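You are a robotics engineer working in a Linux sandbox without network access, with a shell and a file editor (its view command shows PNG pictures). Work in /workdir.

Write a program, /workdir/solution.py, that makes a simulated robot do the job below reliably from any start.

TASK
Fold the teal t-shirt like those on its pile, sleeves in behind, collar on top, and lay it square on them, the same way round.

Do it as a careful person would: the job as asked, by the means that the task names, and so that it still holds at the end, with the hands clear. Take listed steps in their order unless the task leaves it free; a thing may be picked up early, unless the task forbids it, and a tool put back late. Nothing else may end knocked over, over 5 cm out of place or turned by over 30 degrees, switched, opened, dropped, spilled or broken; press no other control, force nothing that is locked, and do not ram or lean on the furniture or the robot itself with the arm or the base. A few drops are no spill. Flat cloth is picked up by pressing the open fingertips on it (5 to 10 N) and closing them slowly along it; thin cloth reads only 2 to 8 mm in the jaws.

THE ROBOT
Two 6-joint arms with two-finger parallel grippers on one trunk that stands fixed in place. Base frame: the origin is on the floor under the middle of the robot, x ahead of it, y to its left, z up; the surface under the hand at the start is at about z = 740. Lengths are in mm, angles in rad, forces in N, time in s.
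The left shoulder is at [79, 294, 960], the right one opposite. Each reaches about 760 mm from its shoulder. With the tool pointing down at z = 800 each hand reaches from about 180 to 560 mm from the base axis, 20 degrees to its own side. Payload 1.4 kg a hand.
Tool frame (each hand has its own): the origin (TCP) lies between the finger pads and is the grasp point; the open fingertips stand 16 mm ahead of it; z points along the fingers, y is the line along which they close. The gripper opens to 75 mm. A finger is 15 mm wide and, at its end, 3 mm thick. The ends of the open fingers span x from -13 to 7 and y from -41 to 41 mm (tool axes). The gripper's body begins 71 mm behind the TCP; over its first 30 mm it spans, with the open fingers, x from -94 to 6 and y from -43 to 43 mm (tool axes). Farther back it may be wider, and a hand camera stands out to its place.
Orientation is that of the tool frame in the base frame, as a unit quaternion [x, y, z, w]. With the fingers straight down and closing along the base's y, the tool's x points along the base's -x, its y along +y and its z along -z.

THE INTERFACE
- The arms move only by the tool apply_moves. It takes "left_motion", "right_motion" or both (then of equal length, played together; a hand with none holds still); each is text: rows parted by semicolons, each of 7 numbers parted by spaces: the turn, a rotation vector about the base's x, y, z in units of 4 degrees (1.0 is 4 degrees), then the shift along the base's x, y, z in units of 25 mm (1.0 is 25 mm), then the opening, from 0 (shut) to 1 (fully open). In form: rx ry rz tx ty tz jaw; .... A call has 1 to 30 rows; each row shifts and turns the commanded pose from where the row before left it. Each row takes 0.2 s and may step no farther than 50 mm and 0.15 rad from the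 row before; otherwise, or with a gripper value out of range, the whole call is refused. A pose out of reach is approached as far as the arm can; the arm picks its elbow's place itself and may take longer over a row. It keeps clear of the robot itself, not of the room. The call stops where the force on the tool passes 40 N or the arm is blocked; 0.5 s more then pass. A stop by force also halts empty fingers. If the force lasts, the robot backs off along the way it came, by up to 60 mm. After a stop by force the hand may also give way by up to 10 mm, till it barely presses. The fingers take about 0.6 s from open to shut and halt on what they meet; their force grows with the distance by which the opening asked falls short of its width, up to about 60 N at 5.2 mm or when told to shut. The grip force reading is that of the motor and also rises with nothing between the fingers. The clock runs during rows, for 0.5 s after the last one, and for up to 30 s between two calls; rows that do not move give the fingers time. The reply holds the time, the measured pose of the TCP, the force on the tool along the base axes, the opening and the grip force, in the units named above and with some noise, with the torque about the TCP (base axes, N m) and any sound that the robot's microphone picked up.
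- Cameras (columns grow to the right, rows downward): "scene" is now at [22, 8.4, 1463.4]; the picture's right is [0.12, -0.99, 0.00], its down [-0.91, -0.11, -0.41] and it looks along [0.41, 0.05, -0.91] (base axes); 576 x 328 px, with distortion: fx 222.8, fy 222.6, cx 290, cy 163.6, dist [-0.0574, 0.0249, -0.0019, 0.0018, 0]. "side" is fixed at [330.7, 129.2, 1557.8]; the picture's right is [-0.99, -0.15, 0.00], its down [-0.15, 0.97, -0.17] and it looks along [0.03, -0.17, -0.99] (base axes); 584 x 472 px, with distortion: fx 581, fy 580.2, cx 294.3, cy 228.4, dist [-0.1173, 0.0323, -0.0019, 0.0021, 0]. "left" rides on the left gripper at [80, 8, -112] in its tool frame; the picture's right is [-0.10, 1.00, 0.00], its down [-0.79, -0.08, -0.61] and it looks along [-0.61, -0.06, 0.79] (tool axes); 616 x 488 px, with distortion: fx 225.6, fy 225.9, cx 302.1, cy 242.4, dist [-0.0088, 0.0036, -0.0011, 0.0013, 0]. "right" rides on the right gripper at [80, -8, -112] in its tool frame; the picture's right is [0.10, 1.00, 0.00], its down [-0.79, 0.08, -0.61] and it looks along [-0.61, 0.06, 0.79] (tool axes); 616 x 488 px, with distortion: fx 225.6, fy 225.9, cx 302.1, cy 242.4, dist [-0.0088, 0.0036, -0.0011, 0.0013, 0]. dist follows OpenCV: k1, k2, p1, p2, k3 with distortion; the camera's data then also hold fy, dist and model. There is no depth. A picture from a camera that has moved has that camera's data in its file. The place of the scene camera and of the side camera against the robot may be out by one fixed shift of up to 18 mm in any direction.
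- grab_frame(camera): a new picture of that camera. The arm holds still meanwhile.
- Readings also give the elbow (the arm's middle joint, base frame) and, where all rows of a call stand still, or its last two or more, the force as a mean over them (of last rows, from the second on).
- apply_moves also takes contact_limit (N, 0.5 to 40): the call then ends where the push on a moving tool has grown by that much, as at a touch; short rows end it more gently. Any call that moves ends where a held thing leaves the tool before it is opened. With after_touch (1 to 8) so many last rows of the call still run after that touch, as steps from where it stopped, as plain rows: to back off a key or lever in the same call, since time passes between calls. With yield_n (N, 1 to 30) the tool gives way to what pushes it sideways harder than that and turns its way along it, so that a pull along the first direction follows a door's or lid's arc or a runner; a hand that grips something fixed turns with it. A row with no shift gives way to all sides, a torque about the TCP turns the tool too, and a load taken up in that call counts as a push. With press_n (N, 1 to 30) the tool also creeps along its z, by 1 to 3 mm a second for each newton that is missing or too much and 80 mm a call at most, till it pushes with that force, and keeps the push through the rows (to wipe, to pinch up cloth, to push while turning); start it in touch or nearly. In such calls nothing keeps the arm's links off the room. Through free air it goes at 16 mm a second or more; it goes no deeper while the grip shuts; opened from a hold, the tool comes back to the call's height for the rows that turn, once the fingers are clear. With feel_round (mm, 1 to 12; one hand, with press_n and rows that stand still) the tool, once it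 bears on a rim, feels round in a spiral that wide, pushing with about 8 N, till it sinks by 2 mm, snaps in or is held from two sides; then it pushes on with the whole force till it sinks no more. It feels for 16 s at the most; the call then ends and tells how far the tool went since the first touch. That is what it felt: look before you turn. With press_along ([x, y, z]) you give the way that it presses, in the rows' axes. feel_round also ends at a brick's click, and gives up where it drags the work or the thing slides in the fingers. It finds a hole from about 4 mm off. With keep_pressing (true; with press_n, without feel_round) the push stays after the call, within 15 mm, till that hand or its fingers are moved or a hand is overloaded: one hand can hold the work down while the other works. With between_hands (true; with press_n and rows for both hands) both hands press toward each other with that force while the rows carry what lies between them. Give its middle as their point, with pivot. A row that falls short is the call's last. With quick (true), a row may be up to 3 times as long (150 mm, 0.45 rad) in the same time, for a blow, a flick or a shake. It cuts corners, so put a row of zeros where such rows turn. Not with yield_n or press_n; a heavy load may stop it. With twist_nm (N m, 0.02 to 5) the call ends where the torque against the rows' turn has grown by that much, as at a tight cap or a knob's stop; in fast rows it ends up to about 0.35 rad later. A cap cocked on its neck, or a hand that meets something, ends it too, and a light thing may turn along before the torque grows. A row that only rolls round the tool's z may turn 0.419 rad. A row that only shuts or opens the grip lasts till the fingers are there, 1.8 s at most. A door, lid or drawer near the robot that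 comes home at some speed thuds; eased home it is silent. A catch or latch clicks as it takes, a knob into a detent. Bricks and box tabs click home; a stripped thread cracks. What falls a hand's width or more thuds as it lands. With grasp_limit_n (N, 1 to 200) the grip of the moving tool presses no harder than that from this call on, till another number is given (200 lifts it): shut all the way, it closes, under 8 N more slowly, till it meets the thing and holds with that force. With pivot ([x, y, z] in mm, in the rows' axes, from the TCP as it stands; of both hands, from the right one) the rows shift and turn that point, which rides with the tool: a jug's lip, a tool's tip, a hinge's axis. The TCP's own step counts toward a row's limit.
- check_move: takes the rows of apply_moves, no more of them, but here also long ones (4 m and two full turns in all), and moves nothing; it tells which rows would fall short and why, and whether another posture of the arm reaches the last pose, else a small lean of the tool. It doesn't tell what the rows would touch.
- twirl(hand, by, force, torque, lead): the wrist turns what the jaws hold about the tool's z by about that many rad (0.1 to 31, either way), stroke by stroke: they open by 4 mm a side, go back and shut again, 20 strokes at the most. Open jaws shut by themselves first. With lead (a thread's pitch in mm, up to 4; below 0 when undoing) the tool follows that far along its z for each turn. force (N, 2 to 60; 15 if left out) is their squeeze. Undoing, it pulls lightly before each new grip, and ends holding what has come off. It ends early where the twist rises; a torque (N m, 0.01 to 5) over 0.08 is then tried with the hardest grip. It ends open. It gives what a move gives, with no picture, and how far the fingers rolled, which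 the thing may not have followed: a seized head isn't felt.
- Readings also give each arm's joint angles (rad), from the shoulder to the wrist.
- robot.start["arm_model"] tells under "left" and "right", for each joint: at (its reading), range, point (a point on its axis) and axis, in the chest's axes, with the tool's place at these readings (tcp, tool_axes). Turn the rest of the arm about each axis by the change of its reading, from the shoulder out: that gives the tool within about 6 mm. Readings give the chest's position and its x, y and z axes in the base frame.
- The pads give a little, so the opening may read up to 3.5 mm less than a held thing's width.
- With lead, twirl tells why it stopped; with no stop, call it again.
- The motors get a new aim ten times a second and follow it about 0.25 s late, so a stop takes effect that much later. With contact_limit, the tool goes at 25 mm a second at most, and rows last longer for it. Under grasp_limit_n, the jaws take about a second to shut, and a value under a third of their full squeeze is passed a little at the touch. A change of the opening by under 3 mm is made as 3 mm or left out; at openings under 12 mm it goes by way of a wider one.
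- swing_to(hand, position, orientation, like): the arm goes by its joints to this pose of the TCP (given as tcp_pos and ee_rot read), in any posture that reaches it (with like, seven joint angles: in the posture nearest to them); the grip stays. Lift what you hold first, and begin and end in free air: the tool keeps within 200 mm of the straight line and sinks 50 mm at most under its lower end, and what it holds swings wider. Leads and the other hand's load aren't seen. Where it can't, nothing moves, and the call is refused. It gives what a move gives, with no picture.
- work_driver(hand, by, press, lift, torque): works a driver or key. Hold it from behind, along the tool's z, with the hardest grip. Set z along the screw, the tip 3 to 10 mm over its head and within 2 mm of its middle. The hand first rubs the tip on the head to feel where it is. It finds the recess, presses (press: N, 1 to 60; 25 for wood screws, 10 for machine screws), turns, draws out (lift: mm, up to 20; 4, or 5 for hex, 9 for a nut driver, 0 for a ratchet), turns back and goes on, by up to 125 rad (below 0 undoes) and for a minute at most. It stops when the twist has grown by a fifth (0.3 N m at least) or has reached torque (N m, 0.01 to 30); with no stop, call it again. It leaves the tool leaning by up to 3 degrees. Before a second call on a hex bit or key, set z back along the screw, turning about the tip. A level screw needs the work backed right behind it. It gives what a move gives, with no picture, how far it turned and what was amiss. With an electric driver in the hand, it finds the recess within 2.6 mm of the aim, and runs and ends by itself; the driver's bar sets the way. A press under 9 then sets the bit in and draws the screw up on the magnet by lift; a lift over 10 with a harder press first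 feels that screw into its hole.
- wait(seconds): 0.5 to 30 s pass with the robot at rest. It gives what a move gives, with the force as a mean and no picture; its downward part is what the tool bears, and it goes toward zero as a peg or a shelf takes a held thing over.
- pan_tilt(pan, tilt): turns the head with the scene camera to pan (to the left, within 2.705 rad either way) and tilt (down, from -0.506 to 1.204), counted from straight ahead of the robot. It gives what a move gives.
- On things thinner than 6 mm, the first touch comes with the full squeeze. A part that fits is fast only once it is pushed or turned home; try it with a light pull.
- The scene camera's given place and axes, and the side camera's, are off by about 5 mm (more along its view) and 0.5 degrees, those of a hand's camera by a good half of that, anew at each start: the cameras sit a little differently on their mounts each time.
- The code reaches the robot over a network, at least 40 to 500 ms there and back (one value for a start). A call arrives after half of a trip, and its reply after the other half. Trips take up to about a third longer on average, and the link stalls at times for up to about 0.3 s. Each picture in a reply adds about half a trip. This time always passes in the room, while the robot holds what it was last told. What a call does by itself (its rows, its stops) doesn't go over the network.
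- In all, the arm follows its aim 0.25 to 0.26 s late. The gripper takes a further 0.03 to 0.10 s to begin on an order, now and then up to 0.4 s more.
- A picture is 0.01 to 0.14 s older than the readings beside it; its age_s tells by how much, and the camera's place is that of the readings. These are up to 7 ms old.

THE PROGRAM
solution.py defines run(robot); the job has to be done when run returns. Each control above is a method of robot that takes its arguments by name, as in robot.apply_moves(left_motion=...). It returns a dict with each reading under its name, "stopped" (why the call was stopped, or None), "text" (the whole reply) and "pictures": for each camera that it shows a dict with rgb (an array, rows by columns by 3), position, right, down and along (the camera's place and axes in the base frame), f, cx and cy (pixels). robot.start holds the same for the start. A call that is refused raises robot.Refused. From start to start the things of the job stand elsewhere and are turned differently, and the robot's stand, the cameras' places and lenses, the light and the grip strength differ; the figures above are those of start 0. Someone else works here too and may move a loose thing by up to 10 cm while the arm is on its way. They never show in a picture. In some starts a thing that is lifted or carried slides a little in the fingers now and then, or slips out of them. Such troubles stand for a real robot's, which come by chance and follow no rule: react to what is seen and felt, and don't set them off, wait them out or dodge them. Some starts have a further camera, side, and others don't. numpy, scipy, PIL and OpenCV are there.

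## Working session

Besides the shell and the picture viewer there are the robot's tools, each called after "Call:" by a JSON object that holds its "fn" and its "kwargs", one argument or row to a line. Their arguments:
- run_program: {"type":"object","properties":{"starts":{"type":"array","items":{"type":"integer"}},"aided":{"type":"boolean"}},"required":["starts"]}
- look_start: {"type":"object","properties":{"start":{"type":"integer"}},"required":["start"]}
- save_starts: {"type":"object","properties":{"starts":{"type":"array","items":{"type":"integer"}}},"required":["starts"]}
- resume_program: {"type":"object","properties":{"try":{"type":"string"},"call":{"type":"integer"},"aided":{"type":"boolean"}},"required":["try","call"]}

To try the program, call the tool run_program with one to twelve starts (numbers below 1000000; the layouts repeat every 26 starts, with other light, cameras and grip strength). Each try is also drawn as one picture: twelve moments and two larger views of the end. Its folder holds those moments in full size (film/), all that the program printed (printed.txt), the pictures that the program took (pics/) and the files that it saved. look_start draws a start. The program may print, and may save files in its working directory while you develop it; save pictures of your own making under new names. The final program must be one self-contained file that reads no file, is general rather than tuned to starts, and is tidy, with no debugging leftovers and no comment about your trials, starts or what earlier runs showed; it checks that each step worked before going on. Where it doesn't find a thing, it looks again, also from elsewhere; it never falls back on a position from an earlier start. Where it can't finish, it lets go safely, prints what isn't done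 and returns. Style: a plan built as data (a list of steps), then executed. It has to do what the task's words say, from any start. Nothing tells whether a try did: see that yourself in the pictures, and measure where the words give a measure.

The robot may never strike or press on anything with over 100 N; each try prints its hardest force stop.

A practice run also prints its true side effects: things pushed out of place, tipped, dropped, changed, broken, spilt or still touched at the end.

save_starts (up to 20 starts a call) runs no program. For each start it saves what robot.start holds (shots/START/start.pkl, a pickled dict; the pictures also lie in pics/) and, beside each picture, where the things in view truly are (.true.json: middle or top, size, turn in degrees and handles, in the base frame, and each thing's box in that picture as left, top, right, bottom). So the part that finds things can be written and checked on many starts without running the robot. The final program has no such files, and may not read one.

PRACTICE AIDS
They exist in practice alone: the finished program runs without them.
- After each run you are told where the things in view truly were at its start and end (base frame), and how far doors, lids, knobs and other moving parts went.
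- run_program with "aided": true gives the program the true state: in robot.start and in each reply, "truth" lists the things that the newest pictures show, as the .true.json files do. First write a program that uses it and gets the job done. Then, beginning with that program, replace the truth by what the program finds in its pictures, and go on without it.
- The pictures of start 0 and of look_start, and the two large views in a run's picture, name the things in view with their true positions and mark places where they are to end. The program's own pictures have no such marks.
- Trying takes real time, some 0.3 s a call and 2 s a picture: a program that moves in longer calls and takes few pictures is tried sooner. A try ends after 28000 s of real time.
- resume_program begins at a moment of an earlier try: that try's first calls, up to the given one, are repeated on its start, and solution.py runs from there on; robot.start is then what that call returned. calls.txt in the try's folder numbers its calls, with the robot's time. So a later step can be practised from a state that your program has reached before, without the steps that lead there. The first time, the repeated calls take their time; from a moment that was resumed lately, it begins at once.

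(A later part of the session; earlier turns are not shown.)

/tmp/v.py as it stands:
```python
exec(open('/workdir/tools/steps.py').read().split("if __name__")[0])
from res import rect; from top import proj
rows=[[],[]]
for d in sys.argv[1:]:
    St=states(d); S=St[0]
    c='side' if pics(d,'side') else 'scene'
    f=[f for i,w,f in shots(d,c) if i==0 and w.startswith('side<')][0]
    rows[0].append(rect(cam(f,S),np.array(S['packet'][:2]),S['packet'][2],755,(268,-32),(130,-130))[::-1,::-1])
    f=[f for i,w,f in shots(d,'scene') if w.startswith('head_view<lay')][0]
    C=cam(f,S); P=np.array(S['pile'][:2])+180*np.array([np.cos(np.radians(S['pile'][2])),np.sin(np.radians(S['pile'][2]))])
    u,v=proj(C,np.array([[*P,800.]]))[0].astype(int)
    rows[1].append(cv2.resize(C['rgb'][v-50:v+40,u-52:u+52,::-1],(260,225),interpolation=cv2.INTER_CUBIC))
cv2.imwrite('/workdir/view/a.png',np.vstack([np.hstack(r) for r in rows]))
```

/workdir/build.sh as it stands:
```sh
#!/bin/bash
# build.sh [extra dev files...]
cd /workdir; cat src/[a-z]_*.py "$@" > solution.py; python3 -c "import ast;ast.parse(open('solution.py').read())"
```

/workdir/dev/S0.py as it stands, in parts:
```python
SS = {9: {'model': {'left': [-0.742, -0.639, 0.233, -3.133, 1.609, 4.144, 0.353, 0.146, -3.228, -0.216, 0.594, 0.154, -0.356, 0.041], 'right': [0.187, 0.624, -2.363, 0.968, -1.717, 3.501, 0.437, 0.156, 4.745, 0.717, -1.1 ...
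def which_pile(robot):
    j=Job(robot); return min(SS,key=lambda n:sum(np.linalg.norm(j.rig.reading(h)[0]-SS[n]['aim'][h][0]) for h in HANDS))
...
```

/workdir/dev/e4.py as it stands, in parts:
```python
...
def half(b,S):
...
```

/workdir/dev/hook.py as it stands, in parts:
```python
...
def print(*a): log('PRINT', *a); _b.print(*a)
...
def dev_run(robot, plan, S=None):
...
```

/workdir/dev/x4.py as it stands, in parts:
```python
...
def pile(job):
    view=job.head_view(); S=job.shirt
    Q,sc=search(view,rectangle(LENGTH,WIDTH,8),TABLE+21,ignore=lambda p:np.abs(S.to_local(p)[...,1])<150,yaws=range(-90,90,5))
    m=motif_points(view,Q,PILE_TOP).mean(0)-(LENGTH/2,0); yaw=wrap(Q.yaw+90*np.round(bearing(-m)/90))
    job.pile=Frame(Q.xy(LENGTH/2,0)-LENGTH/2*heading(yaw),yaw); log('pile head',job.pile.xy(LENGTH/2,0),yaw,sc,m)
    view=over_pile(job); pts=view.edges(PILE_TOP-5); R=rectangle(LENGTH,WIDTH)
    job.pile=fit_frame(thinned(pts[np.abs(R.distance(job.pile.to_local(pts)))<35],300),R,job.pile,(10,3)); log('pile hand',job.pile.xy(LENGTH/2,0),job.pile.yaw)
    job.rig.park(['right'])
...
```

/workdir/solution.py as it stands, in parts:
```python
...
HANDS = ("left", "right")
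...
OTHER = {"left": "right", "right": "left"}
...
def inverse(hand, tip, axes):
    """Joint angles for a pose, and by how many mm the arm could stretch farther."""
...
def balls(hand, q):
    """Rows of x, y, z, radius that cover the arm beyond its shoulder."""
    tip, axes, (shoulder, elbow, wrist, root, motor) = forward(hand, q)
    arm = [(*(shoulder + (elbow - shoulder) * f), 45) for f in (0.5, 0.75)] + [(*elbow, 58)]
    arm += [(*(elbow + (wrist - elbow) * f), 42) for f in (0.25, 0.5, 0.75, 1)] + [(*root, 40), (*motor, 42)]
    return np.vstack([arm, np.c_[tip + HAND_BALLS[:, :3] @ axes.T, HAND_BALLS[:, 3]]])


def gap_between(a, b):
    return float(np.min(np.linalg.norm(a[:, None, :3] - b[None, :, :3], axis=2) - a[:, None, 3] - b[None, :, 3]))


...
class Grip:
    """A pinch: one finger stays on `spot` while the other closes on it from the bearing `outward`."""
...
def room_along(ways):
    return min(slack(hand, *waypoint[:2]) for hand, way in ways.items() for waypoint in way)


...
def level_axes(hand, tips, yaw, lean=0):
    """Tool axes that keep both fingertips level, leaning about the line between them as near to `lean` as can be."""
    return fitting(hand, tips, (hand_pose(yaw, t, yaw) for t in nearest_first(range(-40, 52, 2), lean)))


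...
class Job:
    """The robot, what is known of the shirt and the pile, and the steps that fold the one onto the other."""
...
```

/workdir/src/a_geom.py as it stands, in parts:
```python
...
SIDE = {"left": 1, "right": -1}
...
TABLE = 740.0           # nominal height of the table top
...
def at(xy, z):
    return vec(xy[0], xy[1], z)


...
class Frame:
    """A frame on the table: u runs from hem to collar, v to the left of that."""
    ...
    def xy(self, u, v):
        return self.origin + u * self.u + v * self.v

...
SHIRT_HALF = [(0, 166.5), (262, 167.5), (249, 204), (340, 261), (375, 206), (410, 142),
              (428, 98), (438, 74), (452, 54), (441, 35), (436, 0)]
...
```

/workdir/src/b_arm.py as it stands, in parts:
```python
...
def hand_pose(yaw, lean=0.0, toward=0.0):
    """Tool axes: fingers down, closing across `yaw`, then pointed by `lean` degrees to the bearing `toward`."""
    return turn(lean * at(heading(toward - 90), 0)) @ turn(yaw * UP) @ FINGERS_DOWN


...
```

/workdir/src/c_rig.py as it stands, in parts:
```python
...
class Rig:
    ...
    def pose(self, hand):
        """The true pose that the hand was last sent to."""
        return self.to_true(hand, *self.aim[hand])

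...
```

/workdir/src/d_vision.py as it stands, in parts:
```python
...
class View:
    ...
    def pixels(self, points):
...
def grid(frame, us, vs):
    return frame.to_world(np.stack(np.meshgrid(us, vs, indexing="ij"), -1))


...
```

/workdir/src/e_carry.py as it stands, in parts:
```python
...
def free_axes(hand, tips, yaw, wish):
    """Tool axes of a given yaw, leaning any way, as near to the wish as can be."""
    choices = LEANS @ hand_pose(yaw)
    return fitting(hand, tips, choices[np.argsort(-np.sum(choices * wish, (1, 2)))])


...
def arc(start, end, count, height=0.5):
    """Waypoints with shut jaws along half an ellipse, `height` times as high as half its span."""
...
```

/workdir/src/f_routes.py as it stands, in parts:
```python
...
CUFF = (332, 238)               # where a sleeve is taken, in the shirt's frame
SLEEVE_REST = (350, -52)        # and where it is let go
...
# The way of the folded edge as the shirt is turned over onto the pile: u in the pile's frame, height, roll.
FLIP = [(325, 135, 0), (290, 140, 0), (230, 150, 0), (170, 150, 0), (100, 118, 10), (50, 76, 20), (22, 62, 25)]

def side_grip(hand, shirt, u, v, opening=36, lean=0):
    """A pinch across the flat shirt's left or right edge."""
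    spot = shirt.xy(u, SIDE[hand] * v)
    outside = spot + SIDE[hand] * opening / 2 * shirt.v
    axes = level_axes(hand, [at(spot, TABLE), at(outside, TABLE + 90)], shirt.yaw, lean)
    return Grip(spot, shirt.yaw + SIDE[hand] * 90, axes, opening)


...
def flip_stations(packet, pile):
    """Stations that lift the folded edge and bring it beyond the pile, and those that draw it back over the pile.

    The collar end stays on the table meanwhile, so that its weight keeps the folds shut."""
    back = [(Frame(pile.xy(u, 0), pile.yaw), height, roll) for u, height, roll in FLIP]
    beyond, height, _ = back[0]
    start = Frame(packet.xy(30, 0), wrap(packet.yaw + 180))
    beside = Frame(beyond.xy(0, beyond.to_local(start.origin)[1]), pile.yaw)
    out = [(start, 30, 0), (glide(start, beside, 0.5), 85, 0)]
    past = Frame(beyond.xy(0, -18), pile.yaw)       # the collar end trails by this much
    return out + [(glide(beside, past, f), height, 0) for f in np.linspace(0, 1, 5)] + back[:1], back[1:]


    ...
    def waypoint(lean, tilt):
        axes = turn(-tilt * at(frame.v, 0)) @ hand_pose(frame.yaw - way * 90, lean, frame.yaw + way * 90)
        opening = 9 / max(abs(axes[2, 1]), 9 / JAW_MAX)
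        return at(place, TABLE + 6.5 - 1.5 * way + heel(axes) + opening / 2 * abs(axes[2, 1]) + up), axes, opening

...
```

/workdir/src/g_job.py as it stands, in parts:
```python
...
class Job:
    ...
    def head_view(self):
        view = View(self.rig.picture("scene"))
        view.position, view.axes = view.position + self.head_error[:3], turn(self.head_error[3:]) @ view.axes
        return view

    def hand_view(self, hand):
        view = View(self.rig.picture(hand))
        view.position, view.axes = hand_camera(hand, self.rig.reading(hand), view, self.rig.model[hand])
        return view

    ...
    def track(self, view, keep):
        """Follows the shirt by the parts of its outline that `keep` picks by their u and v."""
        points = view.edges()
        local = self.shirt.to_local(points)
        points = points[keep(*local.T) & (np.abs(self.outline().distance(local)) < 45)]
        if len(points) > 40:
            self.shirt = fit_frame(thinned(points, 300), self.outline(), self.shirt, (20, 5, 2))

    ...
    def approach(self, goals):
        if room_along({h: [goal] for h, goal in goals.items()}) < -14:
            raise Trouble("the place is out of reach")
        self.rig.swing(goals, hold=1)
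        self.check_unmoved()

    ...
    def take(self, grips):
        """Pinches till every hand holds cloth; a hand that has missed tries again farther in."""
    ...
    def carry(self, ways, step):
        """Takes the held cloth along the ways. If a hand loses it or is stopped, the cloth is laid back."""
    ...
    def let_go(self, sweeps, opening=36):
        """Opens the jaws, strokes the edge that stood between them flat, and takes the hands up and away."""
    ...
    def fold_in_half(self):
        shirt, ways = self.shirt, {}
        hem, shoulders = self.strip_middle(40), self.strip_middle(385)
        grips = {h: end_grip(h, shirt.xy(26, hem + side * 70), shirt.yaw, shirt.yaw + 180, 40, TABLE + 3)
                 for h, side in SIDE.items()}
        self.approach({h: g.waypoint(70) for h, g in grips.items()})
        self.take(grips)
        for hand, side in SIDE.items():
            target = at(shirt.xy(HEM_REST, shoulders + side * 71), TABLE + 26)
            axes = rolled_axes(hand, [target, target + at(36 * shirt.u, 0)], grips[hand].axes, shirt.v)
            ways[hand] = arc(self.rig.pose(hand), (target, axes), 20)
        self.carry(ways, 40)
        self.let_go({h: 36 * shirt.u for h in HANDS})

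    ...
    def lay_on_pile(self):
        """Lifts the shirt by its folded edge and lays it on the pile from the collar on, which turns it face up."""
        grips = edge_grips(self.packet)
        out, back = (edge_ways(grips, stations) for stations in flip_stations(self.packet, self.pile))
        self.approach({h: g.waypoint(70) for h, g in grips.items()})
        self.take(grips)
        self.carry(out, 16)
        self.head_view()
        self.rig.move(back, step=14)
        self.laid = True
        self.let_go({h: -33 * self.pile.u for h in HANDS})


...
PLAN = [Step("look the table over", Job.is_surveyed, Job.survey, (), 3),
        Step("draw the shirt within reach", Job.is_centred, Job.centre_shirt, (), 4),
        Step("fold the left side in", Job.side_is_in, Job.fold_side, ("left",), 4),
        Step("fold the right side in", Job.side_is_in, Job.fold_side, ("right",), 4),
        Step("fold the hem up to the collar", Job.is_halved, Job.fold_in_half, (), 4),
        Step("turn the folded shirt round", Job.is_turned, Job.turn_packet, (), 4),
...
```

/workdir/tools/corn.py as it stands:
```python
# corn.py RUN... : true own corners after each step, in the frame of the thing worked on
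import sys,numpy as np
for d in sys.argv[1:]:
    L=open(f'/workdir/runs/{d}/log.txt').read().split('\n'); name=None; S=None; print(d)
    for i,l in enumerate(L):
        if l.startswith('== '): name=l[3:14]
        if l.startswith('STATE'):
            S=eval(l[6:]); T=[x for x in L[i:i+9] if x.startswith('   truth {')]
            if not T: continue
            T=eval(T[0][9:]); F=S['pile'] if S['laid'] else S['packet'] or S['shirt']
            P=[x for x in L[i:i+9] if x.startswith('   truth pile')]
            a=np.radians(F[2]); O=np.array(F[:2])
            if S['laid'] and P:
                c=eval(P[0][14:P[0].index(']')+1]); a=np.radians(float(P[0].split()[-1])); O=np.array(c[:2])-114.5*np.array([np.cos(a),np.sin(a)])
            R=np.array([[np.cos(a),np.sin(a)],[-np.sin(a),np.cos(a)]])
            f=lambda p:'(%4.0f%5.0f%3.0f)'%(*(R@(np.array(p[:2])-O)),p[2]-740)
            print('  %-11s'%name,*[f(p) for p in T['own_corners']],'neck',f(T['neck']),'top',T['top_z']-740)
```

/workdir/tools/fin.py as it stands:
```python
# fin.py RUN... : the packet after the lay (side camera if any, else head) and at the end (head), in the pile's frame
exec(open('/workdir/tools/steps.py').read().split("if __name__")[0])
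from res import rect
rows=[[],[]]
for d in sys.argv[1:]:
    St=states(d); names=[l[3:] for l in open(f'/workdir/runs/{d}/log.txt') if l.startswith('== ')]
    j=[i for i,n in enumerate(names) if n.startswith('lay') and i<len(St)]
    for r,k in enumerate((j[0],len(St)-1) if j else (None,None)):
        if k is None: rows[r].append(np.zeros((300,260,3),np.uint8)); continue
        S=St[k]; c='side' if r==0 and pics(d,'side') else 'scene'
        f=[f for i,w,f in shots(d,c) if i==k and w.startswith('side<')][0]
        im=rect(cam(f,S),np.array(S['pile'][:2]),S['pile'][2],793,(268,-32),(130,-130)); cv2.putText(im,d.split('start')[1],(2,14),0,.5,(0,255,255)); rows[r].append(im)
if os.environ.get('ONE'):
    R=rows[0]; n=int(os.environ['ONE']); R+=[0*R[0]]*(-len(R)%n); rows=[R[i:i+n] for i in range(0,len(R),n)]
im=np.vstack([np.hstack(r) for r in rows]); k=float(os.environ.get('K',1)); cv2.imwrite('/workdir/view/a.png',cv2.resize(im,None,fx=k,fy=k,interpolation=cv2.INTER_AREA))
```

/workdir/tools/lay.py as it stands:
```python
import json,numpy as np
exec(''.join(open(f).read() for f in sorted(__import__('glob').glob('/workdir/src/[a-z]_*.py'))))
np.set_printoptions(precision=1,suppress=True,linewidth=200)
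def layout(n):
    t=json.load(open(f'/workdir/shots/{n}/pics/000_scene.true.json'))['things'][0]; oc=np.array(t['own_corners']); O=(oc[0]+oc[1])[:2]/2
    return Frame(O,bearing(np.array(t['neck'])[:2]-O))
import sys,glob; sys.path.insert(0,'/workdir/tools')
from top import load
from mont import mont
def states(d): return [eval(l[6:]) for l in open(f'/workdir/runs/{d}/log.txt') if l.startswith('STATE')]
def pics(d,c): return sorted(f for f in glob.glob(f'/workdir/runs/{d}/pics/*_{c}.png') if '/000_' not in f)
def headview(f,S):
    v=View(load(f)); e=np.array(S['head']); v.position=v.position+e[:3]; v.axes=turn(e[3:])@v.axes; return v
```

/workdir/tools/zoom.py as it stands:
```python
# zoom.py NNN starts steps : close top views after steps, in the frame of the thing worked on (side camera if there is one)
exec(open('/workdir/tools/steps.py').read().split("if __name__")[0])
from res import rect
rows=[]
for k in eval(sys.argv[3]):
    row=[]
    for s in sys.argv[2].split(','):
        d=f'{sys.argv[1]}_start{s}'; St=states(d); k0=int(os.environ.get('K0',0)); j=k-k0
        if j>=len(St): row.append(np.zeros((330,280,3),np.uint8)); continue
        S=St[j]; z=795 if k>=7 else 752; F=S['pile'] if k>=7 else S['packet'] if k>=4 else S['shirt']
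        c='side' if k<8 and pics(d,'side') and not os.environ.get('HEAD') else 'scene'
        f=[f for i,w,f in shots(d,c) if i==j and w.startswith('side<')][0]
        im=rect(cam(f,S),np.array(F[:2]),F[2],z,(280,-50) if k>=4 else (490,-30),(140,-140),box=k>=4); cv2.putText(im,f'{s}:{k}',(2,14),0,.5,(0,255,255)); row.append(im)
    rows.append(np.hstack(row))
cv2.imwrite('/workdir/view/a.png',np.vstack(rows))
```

View /workdir/view/a.png

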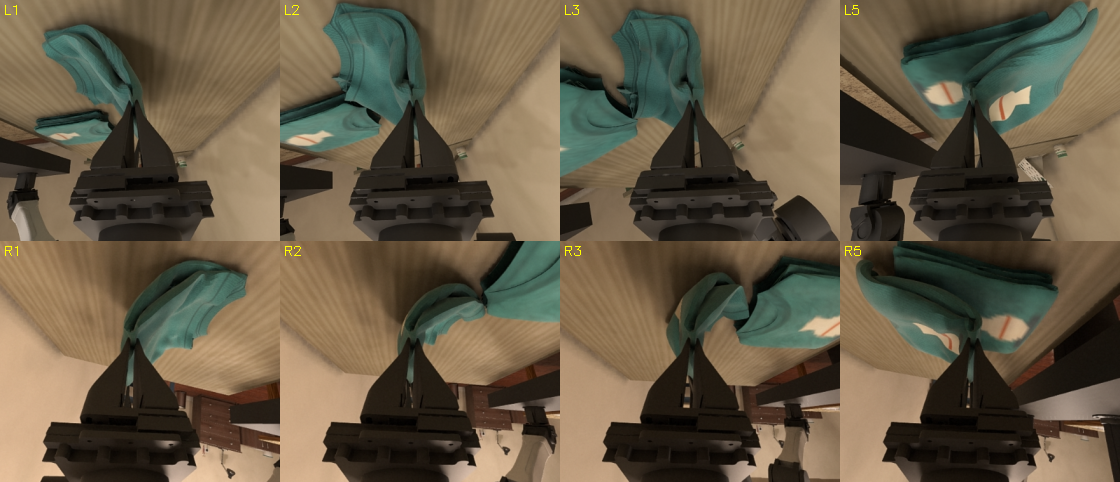

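```bash
cd /workdir && python3 - <<'E'
import re
s=open('src/f_routes.py').read()
s=s.replace("past = Frame(beyond.xy(0, -18), pile.yaw)       # the collar end trails by this much","past = Frame(beyond.xy(0, -LAG), pile.yaw)")
s=s.replace("FLIP = [(325","LAG = 18                # by so much the collar end trails when the shirt is carried sideways\nFLIP = [(325")
open('src/f_routes.py','w').write(s)
s=open('src/g_job.py').read()
s=s.replace("        self.carry(out, 16)\n        self.head_view()\n","        self.carry(out, 16)\n")
open('src/g_job.py','w').write(s)
E
cat > dev/x11.py <<'E'
def run(robot):
    n=which_pile(robot); dev_run(robot,PLAN[6:8],SS[n])
E
echo "LAG=8; FLIP = [(315, 172, 0), (280, 172, 0), (230, 168, 0), (170, 155, 0), (100, 118, 10), (50, 76, 20), (14, 62, 25)]" > dev/v.py
./build.sh dev/hook.py dev/S0.py dev/x11.py dev/v.py
```

```text
(no output)
```

Call:
{"fn": "resume_program", "kwargs": {
  "try": "025_start3",
  "call": 101,
  "aided": true
}}

```text
start 3: the program ran to its end; ended at 246 s after 27 calls; force stops 0; side effects: tee pile was pushed out of place; picture: runs/035_start3/film.png
truly, at the start (base frame, mm): teal t-shirt middle [425.0, -92.0, 742.0], its own corners (two of the hem, then the upper outer ends) [[214.0, -284.0, 742.0], [176.0, 47.0, 742.0], [511.0, 171.0, 743.0], [568.0, -330.0, 743.0]], the middle of its top edge [627.0, -69.0, 742.0], 100% lying open; folded teal t-shirt middle [382.0, -457.0, 771.0], turned -67.0 degrees; folded teal t-shirt middle [390.0, -450.0, 750.0], turned -69.0 degrees
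truly, at the end (base frame, mm): teal t-shirt middle [326.0, -161.0, 793.0], its own corners (two of the hem, then the upper outer ends) [[420.0, -65.0, 789.0], [404.0, -239.0, 788.0], [364.0, -93.0, 799.0], [364.0, -218.0, 797.0]], the middle of its top edge [444.0, -166.0, 783.0], 29% lying open
```

Call:
{"fn": "resume_program", "kwargs": {
  "try": "025_start9",
  "call": 92,
  "aided": true
}}

```text
start 9: the program ran to its end; ended at 202 s after 27 calls; force stops 0; side effects: tee pile was pushed out of place; picture: runs/036_start9/film.png
truly, at the start (base frame, mm): teal t-shirt middle [490.0, 33.0, 742.0], its own corners (two of the hem, then the upper outer ends) [[254.0, -126.0, 742.0], [264.0, 207.0, 742.0], [613.0, 282.0, 743.0], [597.0, -223.0, 743.0]], the middle of its top edge [693.0, 27.0, 742.0], 100% lying open; folded teal t-shirt middle [423.0, -406.0, 771.0], turned -117.0 degrees; folded teal t-shirt middle [432.0, -403.0, 750.0], turned -119.0 degrees
truly, at the end (base frame, mm): teal t-shirt middle [458.0, -169.0, 795.0], its own corners (two of the hem, then the upper outer ends) [[535.0, -96.0, 787.0], [542.0, -208.0, 787.0], [497.0, -123.0, 799.0], [517.0, -206.0, 798.0]], the middle of its top edge [570.0, -136.0, 783.0], 28% lying open
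```

Call:
{"fn": "resume_program", "kwargs": {
  "try": "025_start13",
  "call": 123,
  "aided": true
}}

```text
start 13: the program ran to its end; ended at 385 s after 52 calls; force stops 0; side effects: tee pile was pushed out of place; picture: runs/037_start13/film.png
truly, at the start (base frame, mm): teal t-shirt middle [536.0, -44.0, 742.0], its own corners (two of the hem, then the upper outer ends) [[347.0, -257.0, 742.0], [273.0, 67.0, 742.0], [592.0, 228.0, 743.0], [704.0, -264.0, 743.0]], the middle of its top edge [734.0, 1.0, 742.0], 100% lying open
truly, at the end (base frame, mm): teal t-shirt middle [439.0, -159.0, 792.0], its own corners (two of the hem, then the upper outer ends) [[525.0, -94.0, 787.0], [522.0, -243.0, 772.0], [483.0, -124.0, 796.0], [479.0, -217.0, 787.0]], the middle of its top edge [555.0, -147.0, 776.0], 30% lying open
```

Call:
{"fn": "resume_program", "kwargs": {
  "try": "025_start1",
  "call": 92,
  "aided": true
}}

```text
start 1: the program ran to its end; ended at 218 s after 34 calls; force stops 0; side effects: tee pile was pushed out of place; picture: runs/038_start1/film.png
truly, at the start (base frame, mm): teal t-shirt middle [485.0, -4.0, 742.0], its own corners (two of the hem, then the upper outer ends) [[277.0, -199.0, 742.0], [234.0, 131.0, 742.0], [567.0, 261.0, 743.0], [631.0, -240.0, 743.0]], the middle of its top edge [686.0, 22.0, 742.0], 100% lying open; folded teal t-shirt middle [403.0, -489.0, 771.0], turned -59.0 degrees; folded teal t-shirt middle [408.0, -484.0, 750.0], turned -62.0 degrees
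truly, at the end (base frame, mm): teal t-shirt middle [410.0, -150.0, 795.0], its own corners (two of the hem, then the upper outer ends) [[506.0, -91.0, 787.0], [476.0, -224.0, 794.0], [451.0, -96.0, 799.0], [455.0, -204.0, 804.0]], the middle of its top edge [528.0, -147.0, 783.0], 27% lying open
```

```bash
cd /workdir; R="035_start3 036_start9 037_start13 038_start1"; python3 tools/corn.py $R; ONE=4 python3 tools/fin.py $R
```

```text
035_start3
  slide the p ( 201  -58 27) ( 191   77 19) ( 132  -63  7) ( 123   69 10) neck ( 216   12  2) top 35.0
  lay the shi ( 194  100 49) ( 183  -74 48) ( 139   70 59) ( 142  -54 57) neck ( 221   -0 43) top 74.0
036_start9
  slide the p ( 214  -47 23) ( 202   58 21) ( 151  -28 13) ( 151   57 10) neck ( 223    1  2) top 41.0
  lay the shi ( 189   53 47) ( 174  -58 47) ( 146   34 59) ( 150  -51 58) neck ( 216    7 43) top 76.0
037_start13
  slide the p ( 209  -61 28) ( 212   75 11) ( 156  -35 11) ( 154   60  9) neck ( 233   -9  2) top 45.0
  lay the shi ( 206   45 47) ( 182 -103 32) ( 160   21 56) ( 143  -71 47) neck ( 228  -12 36) top 76.0
038_start1
  slide the p ( 202  -57 24) ( 177   59 17) ( 131  -56 14) ( 127   56 10) neck ( 207   -2  2) top 40.0
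  lay the shi ( 214   60 47) ( 179  -72 54) ( 158   57 59) ( 159  -51 64) neck ( 234    3 43) top 75.0
```

View /workdir/view/a.png

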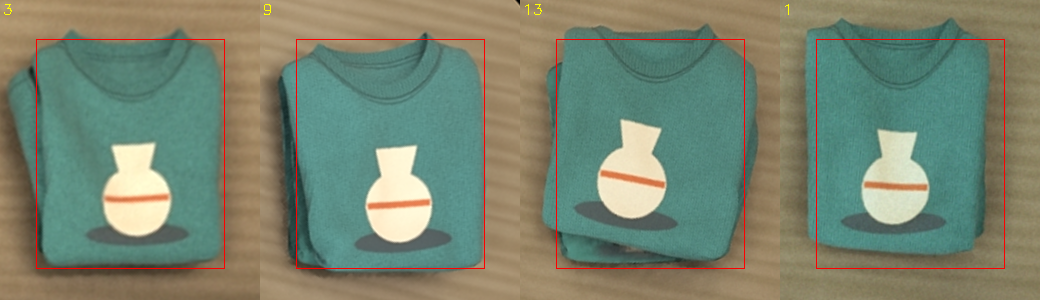

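```bash
cd /workdir && cat > dev/x12.py <<'E'
CORNER, CORNER_REST = (28, 146), (34, 16)
def fold_over(self, hand, spot, rest, z):
    side, shirt = SIDE[hand], self.shirt
    self.take({hand: side_grip(hand, shirt, *spot)})
    target = at(shirt.xy(rest[0], side * rest[1]), TABLE + z)
    axes = free_axes(hand, [target], shirt.yaw, hand_pose(shirt.yaw, 30, shirt.yaw + side * 90))
    self.carry({hand: arc(self.rig.pose(hand), (target, axes), 14)}, 40)
    self.let_go({hand: -side * 36 * shirt.v}, 16)
def fold_side(self, hand):
    side, spot, rest = SIDE[hand], CUFF, SLEEVE_REST
    overhang = self.overhang(hand) * (1, side)
    farthest = overhang[np.argmax(overhang[:, 1])]
    flat = self.halves[hand] is SHIRT_HALF and farthest[1] > CUFF[1]
    if not flat:
        spot = farthest - (0, 18)
        rest = (spot[0], 180 - spot[1])
    else:
        self.approach({hand: side_grip(hand, self.shirt, *CORNER).waypoint(90)})
        self.track(self.hand_view(hand), lambda u, v: (side * v > -50) & (u < 300))
        fold_over(self, hand, CORNER, CORNER_REST, 12)
        self.view = self.head_view()
        cv2.imwrite(f'corner_{hand}.png', cv2.remap(self.view.rgb[:,:,::-1].astype(np.uint8), *np.moveaxis(self.view.pixels(np.dstack([grid(self.shirt,np.arange(480,-30,-2.),np.arange(280,-280,-2.)),np.full((255,280),745.)])).astype(np.float32),-1,0), cv2.INTER_CUBIC))
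    self.approach({hand: side_grip(hand, self.shirt, *spot).waypoint(90)})
    if flat:
        self.track(self.hand_view(hand), lambda u, v: (side * v > 0) & (u > 245))
    fold_over(self, hand, spot, rest, 14)
PLAN[2]=PLAN[2]._replace(act=fold_side); PLAN[3]=PLAN[3]._replace(act=fold_side)
def run(robot): dev_run(robot,PLAN[:5])
E
sed -i 's/shirt.xy(26, hem + side \* 70)/shirt.xy(26, hem + side * 63)/; s/shoulders + side \* 71), TABLE + 26)/shoulders + side * 64), TABLE + 31)/' src/g_job.py; ./build.sh dev/hook.py dev/x12.py
```

```text
(no output)
```

Call:
{"fn": "run_program", "kwargs": {
  "starts": [9,3,20,13,1,6],
  "aided": true
}}

```text
start 9: the program ran to its end; ended at 138 s after 97 calls; force stops 0; side effects: none; picture: runs/039_start9/film.png
truly, at the start (base frame, mm): teal t-shirt middle [490.0, 33.0, 742.0], its own corners (two of the hem, then the upper outer ends) [[254.0, -126.0, 742.0], [264.0, 207.0, 742.0], [613.0, 282.0, 743.0], [597.0, -223.0, 743.0]], the middle of its top edge [693.0, 27.0, 742.0], 100% lying open; folded teal t-shirt middle [423.0, -406.0, 771.0], turned -117.0 degrees; folded teal t-shirt middle [432.0, -403.0, 750.0], turned -119.0 degrees
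truly, at the end (base frame, mm): teal t-shirt middle [505.0, 49.0, 749.0], its own corners (two of the hem, then the upper outer ends) [[300.0, 81.0, 774.0], [298.0, 37.0, 748.0], [643.0, -21.0, 753.0], [648.0, 106.0, 758.0]], the middle of its top edge [689.0, 36.0, 742.0], 40% lying open; folded teal t-shirt middle [423.0, -406.0, 771.0], turned -117.0 degrees; folded teal t-shirt middle [432.0, -403.0, 750.0], turned -119.0 degrees

start 3: the program ran to its end; ended at 172 s after 100 calls; force stops 0; side effects: none; picture: runs/039_start3/film.png
truly, at the start (base frame, mm): teal t-shirt middle [425.0, -92.0, 742.0], its own corners (two of the hem, then the upper outer ends) [[214.0, -284.0, 742.0], [176.0, 47.0, 742.0], [511.0, 171.0, 743.0], [568.0, -330.0, 743.0]], the middle of its top edge [627.0, -69.0, 742.0], 100% lying open; folded teal t-shirt middle [382.0, -457.0, 771.0], turned -67.0 degrees; folded teal t-shirt middle [390.0, -450.0, 750.0], turned -69.0 degrees
truly, at the end (base frame, mm): teal t-shirt middle [566.0, -5.0, 753.0], its own corners (two of the hem, then the upper outer ends) [[664.0, -79.0, 766.0], [655.0, 60.0, 760.0], [592.0, -68.0, 751.0], [584.0, 54.0, 755.0]], the middle of its top edge [679.0, -1.0, 742.0], 26% lying open; folded teal t-shirt middle [382.0, -457.0, 771.0], turned -67.0 degrees; folded teal t-shirt middle [390.0, -450.0, 750.0], turned -69.0 degrees

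start 20: the program ran to its end; ended at 154 s after 111 calls; force stops 0; side effects: none; picture: runs/039_start20/film.png
truly, at the start (base frame, mm): teal t-shirt middle [591.0, 49.0, 742.0], its own corners (two of the hem, then the upper outer ends) [[317.0, -33.0, 742.0], [426.0, 282.0, 742.0], [782.0, 250.0, 743.0], [617.0, -227.0, 743.0]], the middle of its top edge [782.0, -17.0, 742.0], 100% lying open
truly, at the end (base frame, mm): teal t-shirt middle [527.0, 19.0, 750.0], its own corners (two of the hem, then the upper outer ends) [[311.0, 20.0, 756.0], [329.0, 27.0, 749.0], [667.0, -51.0, 753.0], [651.0, 98.0, 761.0]], the middle of its top edge [704.0, 15.0, 742.0], 40% lying open

start 13: the program ran to its end; ended at 199 s after 100 calls; force stops 0; side effects: none; picture: runs/039_start13/film.png
truly, at the start (base frame, mm): teal t-shirt middle [536.0, -44.0, 742.0], its own corners (two of the hem, then the upper outer ends) [[347.0, -257.0, 742.0], [273.0, 67.0, 742.0], [592.0, 228.0, 743.0], [704.0, -264.0, 743.0]], the middle of its top edge [734.0, 1.0, 742.0], 100% lying open
truly, at the end (base frame, mm): teal t-shirt middle [583.0, -43.0, 752.0], its own corners (two of the hem, then the upper outer ends) [[703.0, -99.0, 767.0], [607.0, 4.0, 750.0], [677.0, -102.0, 755.0], [574.0, -14.0, 751.0]], the middle of its top edge [706.0, -46.0, 742.0], 29% lying open; folded teal t-shirt middle [518.0, -539.0, 771.0], turned -85.0 degrees; folded teal t-shirt middle [530.0, -531.0, 750.0], turned -87.0 degrees

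start 1: the program ran to its end; ended at 141 s after 96 calls; force stops 0; side effects: none; picture: runs/039_start1/film.png
truly, at the start (base frame, mm): teal t-shirt middle [485.0, -4.0, 742.0], its own corners (two of the hem, then the upper outer ends) [[277.0, -199.0, 742.0], [234.0, 131.0, 742.0], [567.0, 261.0, 743.0], [631.0, -240.0, 743.0]], the middle of its top edge [686.0, 22.0, 742.0], 100% lying open; folded teal t-shirt middle [403.0, -489.0, 771.0], turned -59.0 degrees; folded teal t-shirt middle [408.0, -484.0, 750.0], turned -62.0 degrees
truly, at the end (base frame, mm): teal t-shirt middle [563.0, -13.0, 753.0], its own corners (two of the hem, then the upper outer ends) [[695.0, -43.0, 755.0], [599.0, 48.0, 750.0], [662.0, -56.0, 752.0], [538.0, 1.0, 752.0]], the middle of its top edge [680.0, 13.0, 742.0], 29% lying open; folded teal t-shirt middle [403.0, -489.0, 771.0], turned -59.0 degrees; folded teal t-shirt middle [408.0, -484.0, 750.0], turned -62.0 degrees

start 6: the program ran to its end; ended at 255 s after 179 calls; force stops 0; side effects: none; picture: runs/039_start6/film.png
truly, at the start (base frame, mm): teal t-shirt middle [426.0, 129.0, 742.0], its own corners (two of the hem, then the upper outer ends) [[173.0, -2.0, 742.0], [221.0, 328.0, 742.0], [577.0, 362.0, 743.0], [503.0, -137.0, 743.0]], the middle of its top edge [627.0, 99.0, 742.0], 100% lying open; folded teal t-shirt middle [424.0, -302.0, 771.0], turned -109.0 degrees; folded teal t-shirt middle [434.0, -300.0, 750.0], turned -112.0 degrees
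truly, at the end (base frame, mm): teal t-shirt middle [482.0, 6.0, 746.0], its own corners (two of the hem, then the upper outer ends) [[240.0, -96.0, 742.0], [277.0, 37.0, 757.0], [619.0, -53.0, 758.0], [580.0, -184.0, 746.0]], the middle of its top edge [675.0, 57.0, 742.0], 65% lying open; folded teal t-shirt middle [423.0, -302.0, 771.0], turned -109.0 degrees; folded teal t-shirt middle [432.0, -300.0, 750.0], turned -111.0 degrees
fold the right side in: the fingers get no hold of the cloth
fold the right side in: the fingers get no hold of the cloth
fold the right side in: the fingers get no hold of the cloth
fold the right side in: the fingers get no hold of the cloth
FAILED fold the right side in
```

```bash
cd /workdir; N=039; SS=9,3,20,13,1,6; python3 tools/corn.py $(for s in ${SS//,/ }; do echo ${N}_start$s; done) | grep -v -e "draw the" -e "fold the le" -e "look"; cat > tools/half.sh <<'E'
#!/bin/bash
# half.sh NNN starts : strips and packets
cd /workdir; python3 tools/zoom.py $1 $2 '[3]' && cp view/a.png /tmp/a1.png && python3 tools/zoom.py $1 $2 '[4]' && python3 -c "
import cv2,numpy as np
a=cv2.imread('/tmp/a1.png');b=cv2.imread('view/a.png');im=np.vstack([a,b]);k=${3:-.7};cv2.imwrite('view/a.png',cv2.resize(im,None,fx=k,fy=k,interpolation=cv2.INTER_AREA))"
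E
chmod +x tools/half.sh; tools/half.sh $N $SS
```

```text
039_start9
  fold the ri (  36  -27 34) (  41  -71  8) ( 391  -71 13) ( 375   55 18) neck ( 427   -8  2) top 37.0
  fold the he (-153   73 34) (-159   29  8) ( 179  -60 13) ( 196   66 18) neck ( 230   -7  2) top 37.0
039_start3
  fold the ri (   3  -85  7) (  11   67  6) ( 341  -65 12) ( 333   58 20) neck ( 429    0  2) top 26.0
  fold the he ( 189  -83 26) ( 190   57 20) ( 118  -67 11) ( 118   56 15) neck ( 209   -6  2) top 39.0
039_start20
  fold the ri (  -1  -40 16) (  16  -32  9) ( 358  -89 13) ( 333   59 21) neck ( 391  -21  2) top 42.0
  fold the he (-146  -47 16) (-128  -39  9) ( 215  -90 13) ( 187   57 21) neck ( 246  -21  2) top 42.0
039_start13
  fold the ri ( -12  -79  4) (  55   50 15) ( 401  -65 16) ( 305   35 12) neck ( 433  -12  2) top 33.0
  fold the he ( 213  -67 27) ( 128   46 10) ( 187  -67 15) (  94   32 11) neck ( 221  -14  2) top 58.0
039_start1
  fold the ri ( -10  -79  6) (  60   41 17) ( 409  -62 13) ( 306   29 13) neck ( 441   -0  2) top 35.0
  fold the he ( 219  -63 15) ( 154   53 10) ( 184  -65 12) (  82   26 12) neck ( 221   -5  2) top 44.0
039_start6
  fold the ri ( -11  -80  2) (  40   48 17) ( 371  -78 18) ( 318 -204  6) neck ( 438   26  2) top 33.0
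```

View /workdir/view/a.png

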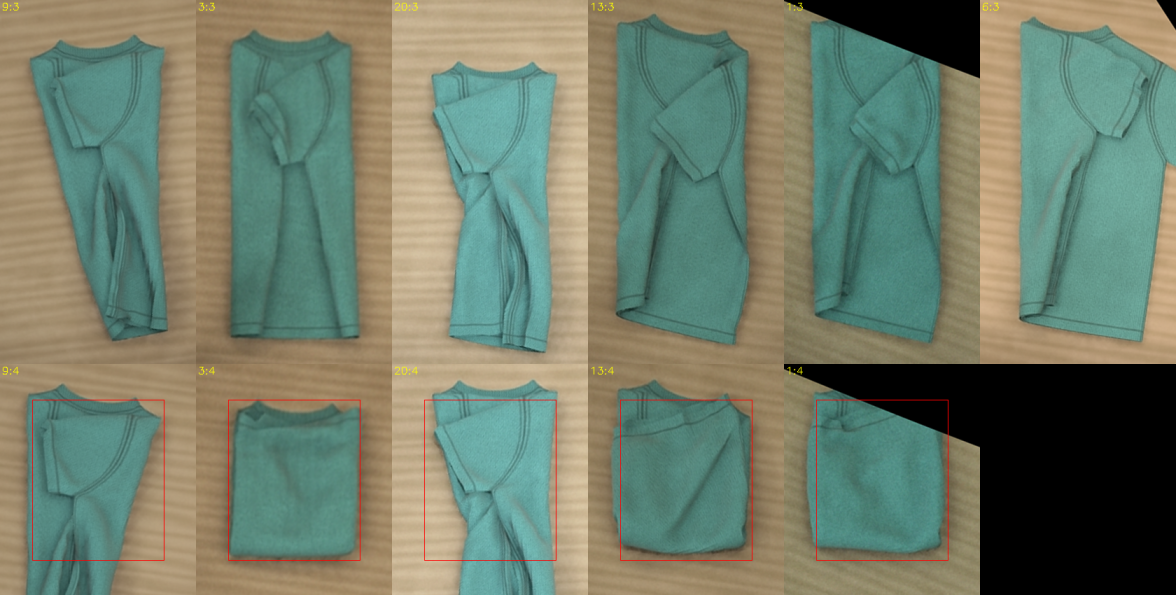

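```bash
cd /workdir && cat > dev/x13.py <<'E'
CORNER, CORNER_REST = (26, 147), (30, 22)
def side_grip2(hand, side, shirt, u, v, opening=36, lean=0):
    spot = shirt.xy(u, side * v)
    outside = spot + side * opening / 2 * shirt.v
    axes = level_axes(hand, [at(spot, TABLE), at(outside, TABLE + 90)], shirt.yaw, lean)
    return Grip(spot, shirt.yaw + side * 90, axes, opening)
def side_plan(hand, shirt):
    side=SIDE[hand]
    grips={hand: side_grip2(hand, side, shirt, *CUFF), OTHER[hand]: side_grip2(OTHER[hand], side, shirt, *CORNER)}
    ends={}
    for h,rest,z in ((hand,SLEEVE_REST,14),(OTHER[hand],CORNER_REST,13)):
        target = at(shirt.xy(rest[0], side * rest[1]), TABLE + z)
        ends[h]=(target, free_axes(h, [target], shirt.yaw, hand_pose(shirt.yaw, 30, shirt.yaw + side * 90)))
    return grips, ends
_old=Job.fold_side
def fold_side(self, hand):
    side = SIDE[hand]
    overhang = self.overhang(hand) * (1, side)
    farthest = overhang[np.argmax(overhang[:, 1])]
    if not (self.halves[hand] is SHIRT_HALF and farthest[1] > CUFF[1]): return _old(self, hand)
    self.approach({h: g.waypoint(90) for h,g in side_plan(hand,self.shirt)[0].items()})
    self.track(self.hand_view(hand), lambda u, v: (side * v > 0) & (u > 100))
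    grips, ends = side_plan(hand, self.shirt)
    self.take(grips)
    self.carry({h: arc(self.rig.pose(h), ends[h], 14) for h in grips}, 40)
    self.let_go({h: -side * 36 * self.shirt.v for h in grips}, 16)
PLAN[2]=PLAN[2]._replace(act=fold_side); PLAN[3]=PLAN[3]._replace(act=fold_side)
def run(robot): dev_run(robot,PLAN[:5])
E
./build.sh dev/hook.py dev/x13.py; cat > /tmp/t.py <<'E'
exec(open('/workdir/solution.py').read())
import builtins; print=builtins.print
for O,yaw in (((252,0),0),((275,35),-8),((275,35),8),((236,-35),8),((252,130),0),((270,165),5)):
  for hand in HANDS:
    F=Frame(O,yaw); g,e=side_plan(hand,F)
    W={h:[g[h].waypoint(90),g[h].waypoint(0)]+arc(g[h].waypoint(0)[:2],e[h],14) for h in g}
    gap=min(gap_between(*[balls(h,inverse(h,*W[h][k][:2])[0]) for h in HANDS]) for k in range(16))
    print(O,yaw,hand,'room',{h:round(room_along({h:W[h]})) for h in W},'gap',round(gap),'lean',[round(np.degrees(np.arccos(-a[2,2]))) for a in (g[OTHER[hand]].axes,e[OTHER[hand]][1],e[hand][1])])
E
python3 /tmp/t.py
```

```text
(252, 0) 0 left room {'left': -4, 'right': -24} gap 8 lean [6, 30, 40]
(252, 0) 0 right room {'right': -4, 'left': -24} gap 8 lean [6, 30, 40]
(275, 35) -8 left room {'left': -2, 'right': -27} gap -20 lean [32, 30, 45]
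(275, 35) -8 right room {'right': -1, 'left': -8} gap 15 lean [0, 30, 50]
(275, 35) 8 left room {'left': -4, 'right': -40} gap -7 lean [28, 30, 45]
(275, 35) 8 right room {'right': -5, 'left': 0} gap 8 lean [8, 30, 55]
(236, -35) 8 left room {'left': -4, 'right': -23} gap 13 lean [10, 30, 40]
(236, -35) 8 right room {'right': 3, 'left': -40} gap -27 lean [26, 30, 45]
(252, 130) 0 left room {'left': 0, 'right': -77} gap -25 lean [50, 30, 45]
(252, 130) 0 right room {'right': -23, 'left': 1} gap 43 lean [4, 30, 55]
(270, 165) 5 left room {'left': 1, 'right': -97} gap -21 lean [50, 30, 40]/tmp/t.py:8: RuntimeWarning: invalid value encountered in arccos
  print(O,yaw,hand,'room',{h:round(room_along({h:W[h]})) for h in W},'gap',round(gap),'lean',[round(np.degrees(np.arccos(-a[2,2]))) for a in (g[OTHER[hand]].axes,e[OTHER[hand]][1],e[hand][1])])
Traceback (most recent call last):
  File "/tmp/t.py", line 8, in <module>
    print(O,yaw,hand,'room',{h:round(room_along({h:W[h]})) for h in W},'gap',round(gap),'lean',[round(np.degrees(np.arccos(-a[2,2]))) for a in (g[OTHER[hand]].axes,e[OTHER[hand]][1],e[hand][1])])
                                                                                                ~~~~~^^^^^^^^^^^^^^^^^^^^^^^^^^^^^^^^
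ValueError: cannot convert float NaN to integer
```

```bash
cd /workdir && grep -n -i -B1 -A6 "def inspect\|def top_look\|hand_view\|picture('right')\|picture(\"right\")" dev/x7.py dev/x8.py | head -40; cat tools/brief.sh; cat tools/dry.py | head -45
```

```text
dev/x7.py-40-    tips=[t-at(s*front*Q.v,0) for t in tips]
dev/x7.py:41:    rig.swing({hand:(tips[0],axes,75)},hold=1); rig.move({hand:[(tips[1],axes,75)]},step=20); job.hand_view(hand)
dev/x7.py:42:    rig.move({hand:[(tips[2],axes,75)]},step=12); job.hand_view(hand)
dev/x7.py-43-    rig.move({hand:[(at(tips[3],TABLE+12),axes,75),(tips[3],axes,75)]},step=25); rig.park([hand])
dev/x7.py-44-    job.pile=by_centre(goal,Q.yaw)
dev/x7.py-45-def fetch(job):
dev/x7.py-46-    see_pile(job); job.home=job.pile; Q=job.pile; c=centre(Q)
dev/x7.py-47-    a=Q.yaw+90+np.clip(wrap(bearing(vec(400,-190)-c)-Q.yaw-90),-25,25); push_pile(job,c+heading(a)*(-190-c[1])/heading(a)[1]); see_pile(job)
dev/x7.py-48-def back(job):
#!/bin/bash
# brief.sh RUN [from step] : one line per check, plus stops and prints
awk -v k=${2:-0} '/^== /{i++} i>k' /workdir/runs/$1/log.txt | awk '
/^== /{print; last=""} /done\?/{d=$2; getline; sub(/^ +est /,""); gsub(/\. +/," "); gsub(/\.\]/,"]"); gsub(/\[ +/,"["); if(i>0||1){sub(/shirt [^;]*; packet/,"packet"); sub(/; home.*/,"")} printf "  %s %s", d, $0; pend=1; next}
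/truth pile/{if(pend) printf " T%s%s %d", $3,$4,$6; next} /truth \{/{next} {if(pend){print ""; pend=0}}
/STOP|PRINT|FAILED|>>|Error/{print "  " substr($0,1,150)}' | sed 's/\.0,/,/g'
"""kinematic dry run with ideal vision: least slack and arm gap per step"""
exec(open('/workdir/tools/lay.py').read())
exec(open('/workdir/dev/fake.py').read().split("if __name__")[0])
import os
PILES={0:(520,-360,-25),13:(530,-531,3),18:(420,-540,15),20:(585,-436,-29)}
def true_pile(n):
    if n in PILES: return around(vec(*PILES[n][:2]),PILES[n][2])
    T=[t for c in ('scene','side') if os.path.exists(f'/workdir/shots/{n}/pics/000_{c}.true.json') for t in json.load(open(f'/workdir/shots/{n}/pics/000_{c}.true.json'))['things'] if t['name'].startswith('folded')]
    return around(vec(*T[0]['centre'][:2]),T[0]['yaw']+90)
def one(n):
    R=Fake(n); job=Job(R); rig=job.rig; rig.park(); job.shirt=layout(n); job.pile=job.base=true_pile(n)
    for k in ('head_view','hand_view','look','track','check_unmoved'): setattr(job,k,lambda *a:None)
    job.strip_middle=lambda *a:0; job.overhang=lambda h:np.array([[340,SIDE[h]*261.]])
    play=rig.play; rec=[]; note=[]
    def spy(rows,**o):
        cur=dict(rig.aim)
        for i in range(len(next(iter(rows.values())))):
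            for h in rows: cur[h]=rows[h][i][:2]
            rec.append((min(slack(h,*cur[h]) for h in rows),gap_between(*[balls(h,inverse(h,*cur[h])[0]) for h in HANDS])))
        return play(rows,**o)
    rig.play=spy; o=f'{n:2d}'
    pp=job.push_pile
    def push(p):
        pp(p); w=min(push_waypoint(p,f)[2] for f in (0,.5,1)); part=1 if w>45 else min(1,90/abs(p.length))
        job.pile=job.base=e=pushed(p,part); note.append('(%d %d %d w%d)'%(*middle(e),e.yaw,w))
    job.push_pile=push
    for k,st in enumerate(PLAN[1:],1):
        rec.clear(); note.clear()
        try:
            if k in (1,6,8):
                for _ in range(8):
                    if st.is_done(job): break
                    st.act(job)
            else: st.act(job,*st.arguments)
        except Trouble as e: o+=" TR"
        if k==3: job.shirt=Frame(job.shirt.origin+(18,10),3)
        if k==4: job.packet=Frame(job.shirt.xy(223,0),3)
        if k==5: job.packet=Frame(job.packet.origin+(22,8),job.packet.yaw-5)
        m=np.min(rec,0) if rec else (99,99); o+=f' |{m[0]:.0f} {m[1]:.0f} '+''.join(note)
    return o
if __name__=='__main__':
    from multiprocessing import Pool
    for o in Pool().imap(one,list(map(int,sys.argv[1:] or range(26)))): print(o)
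```

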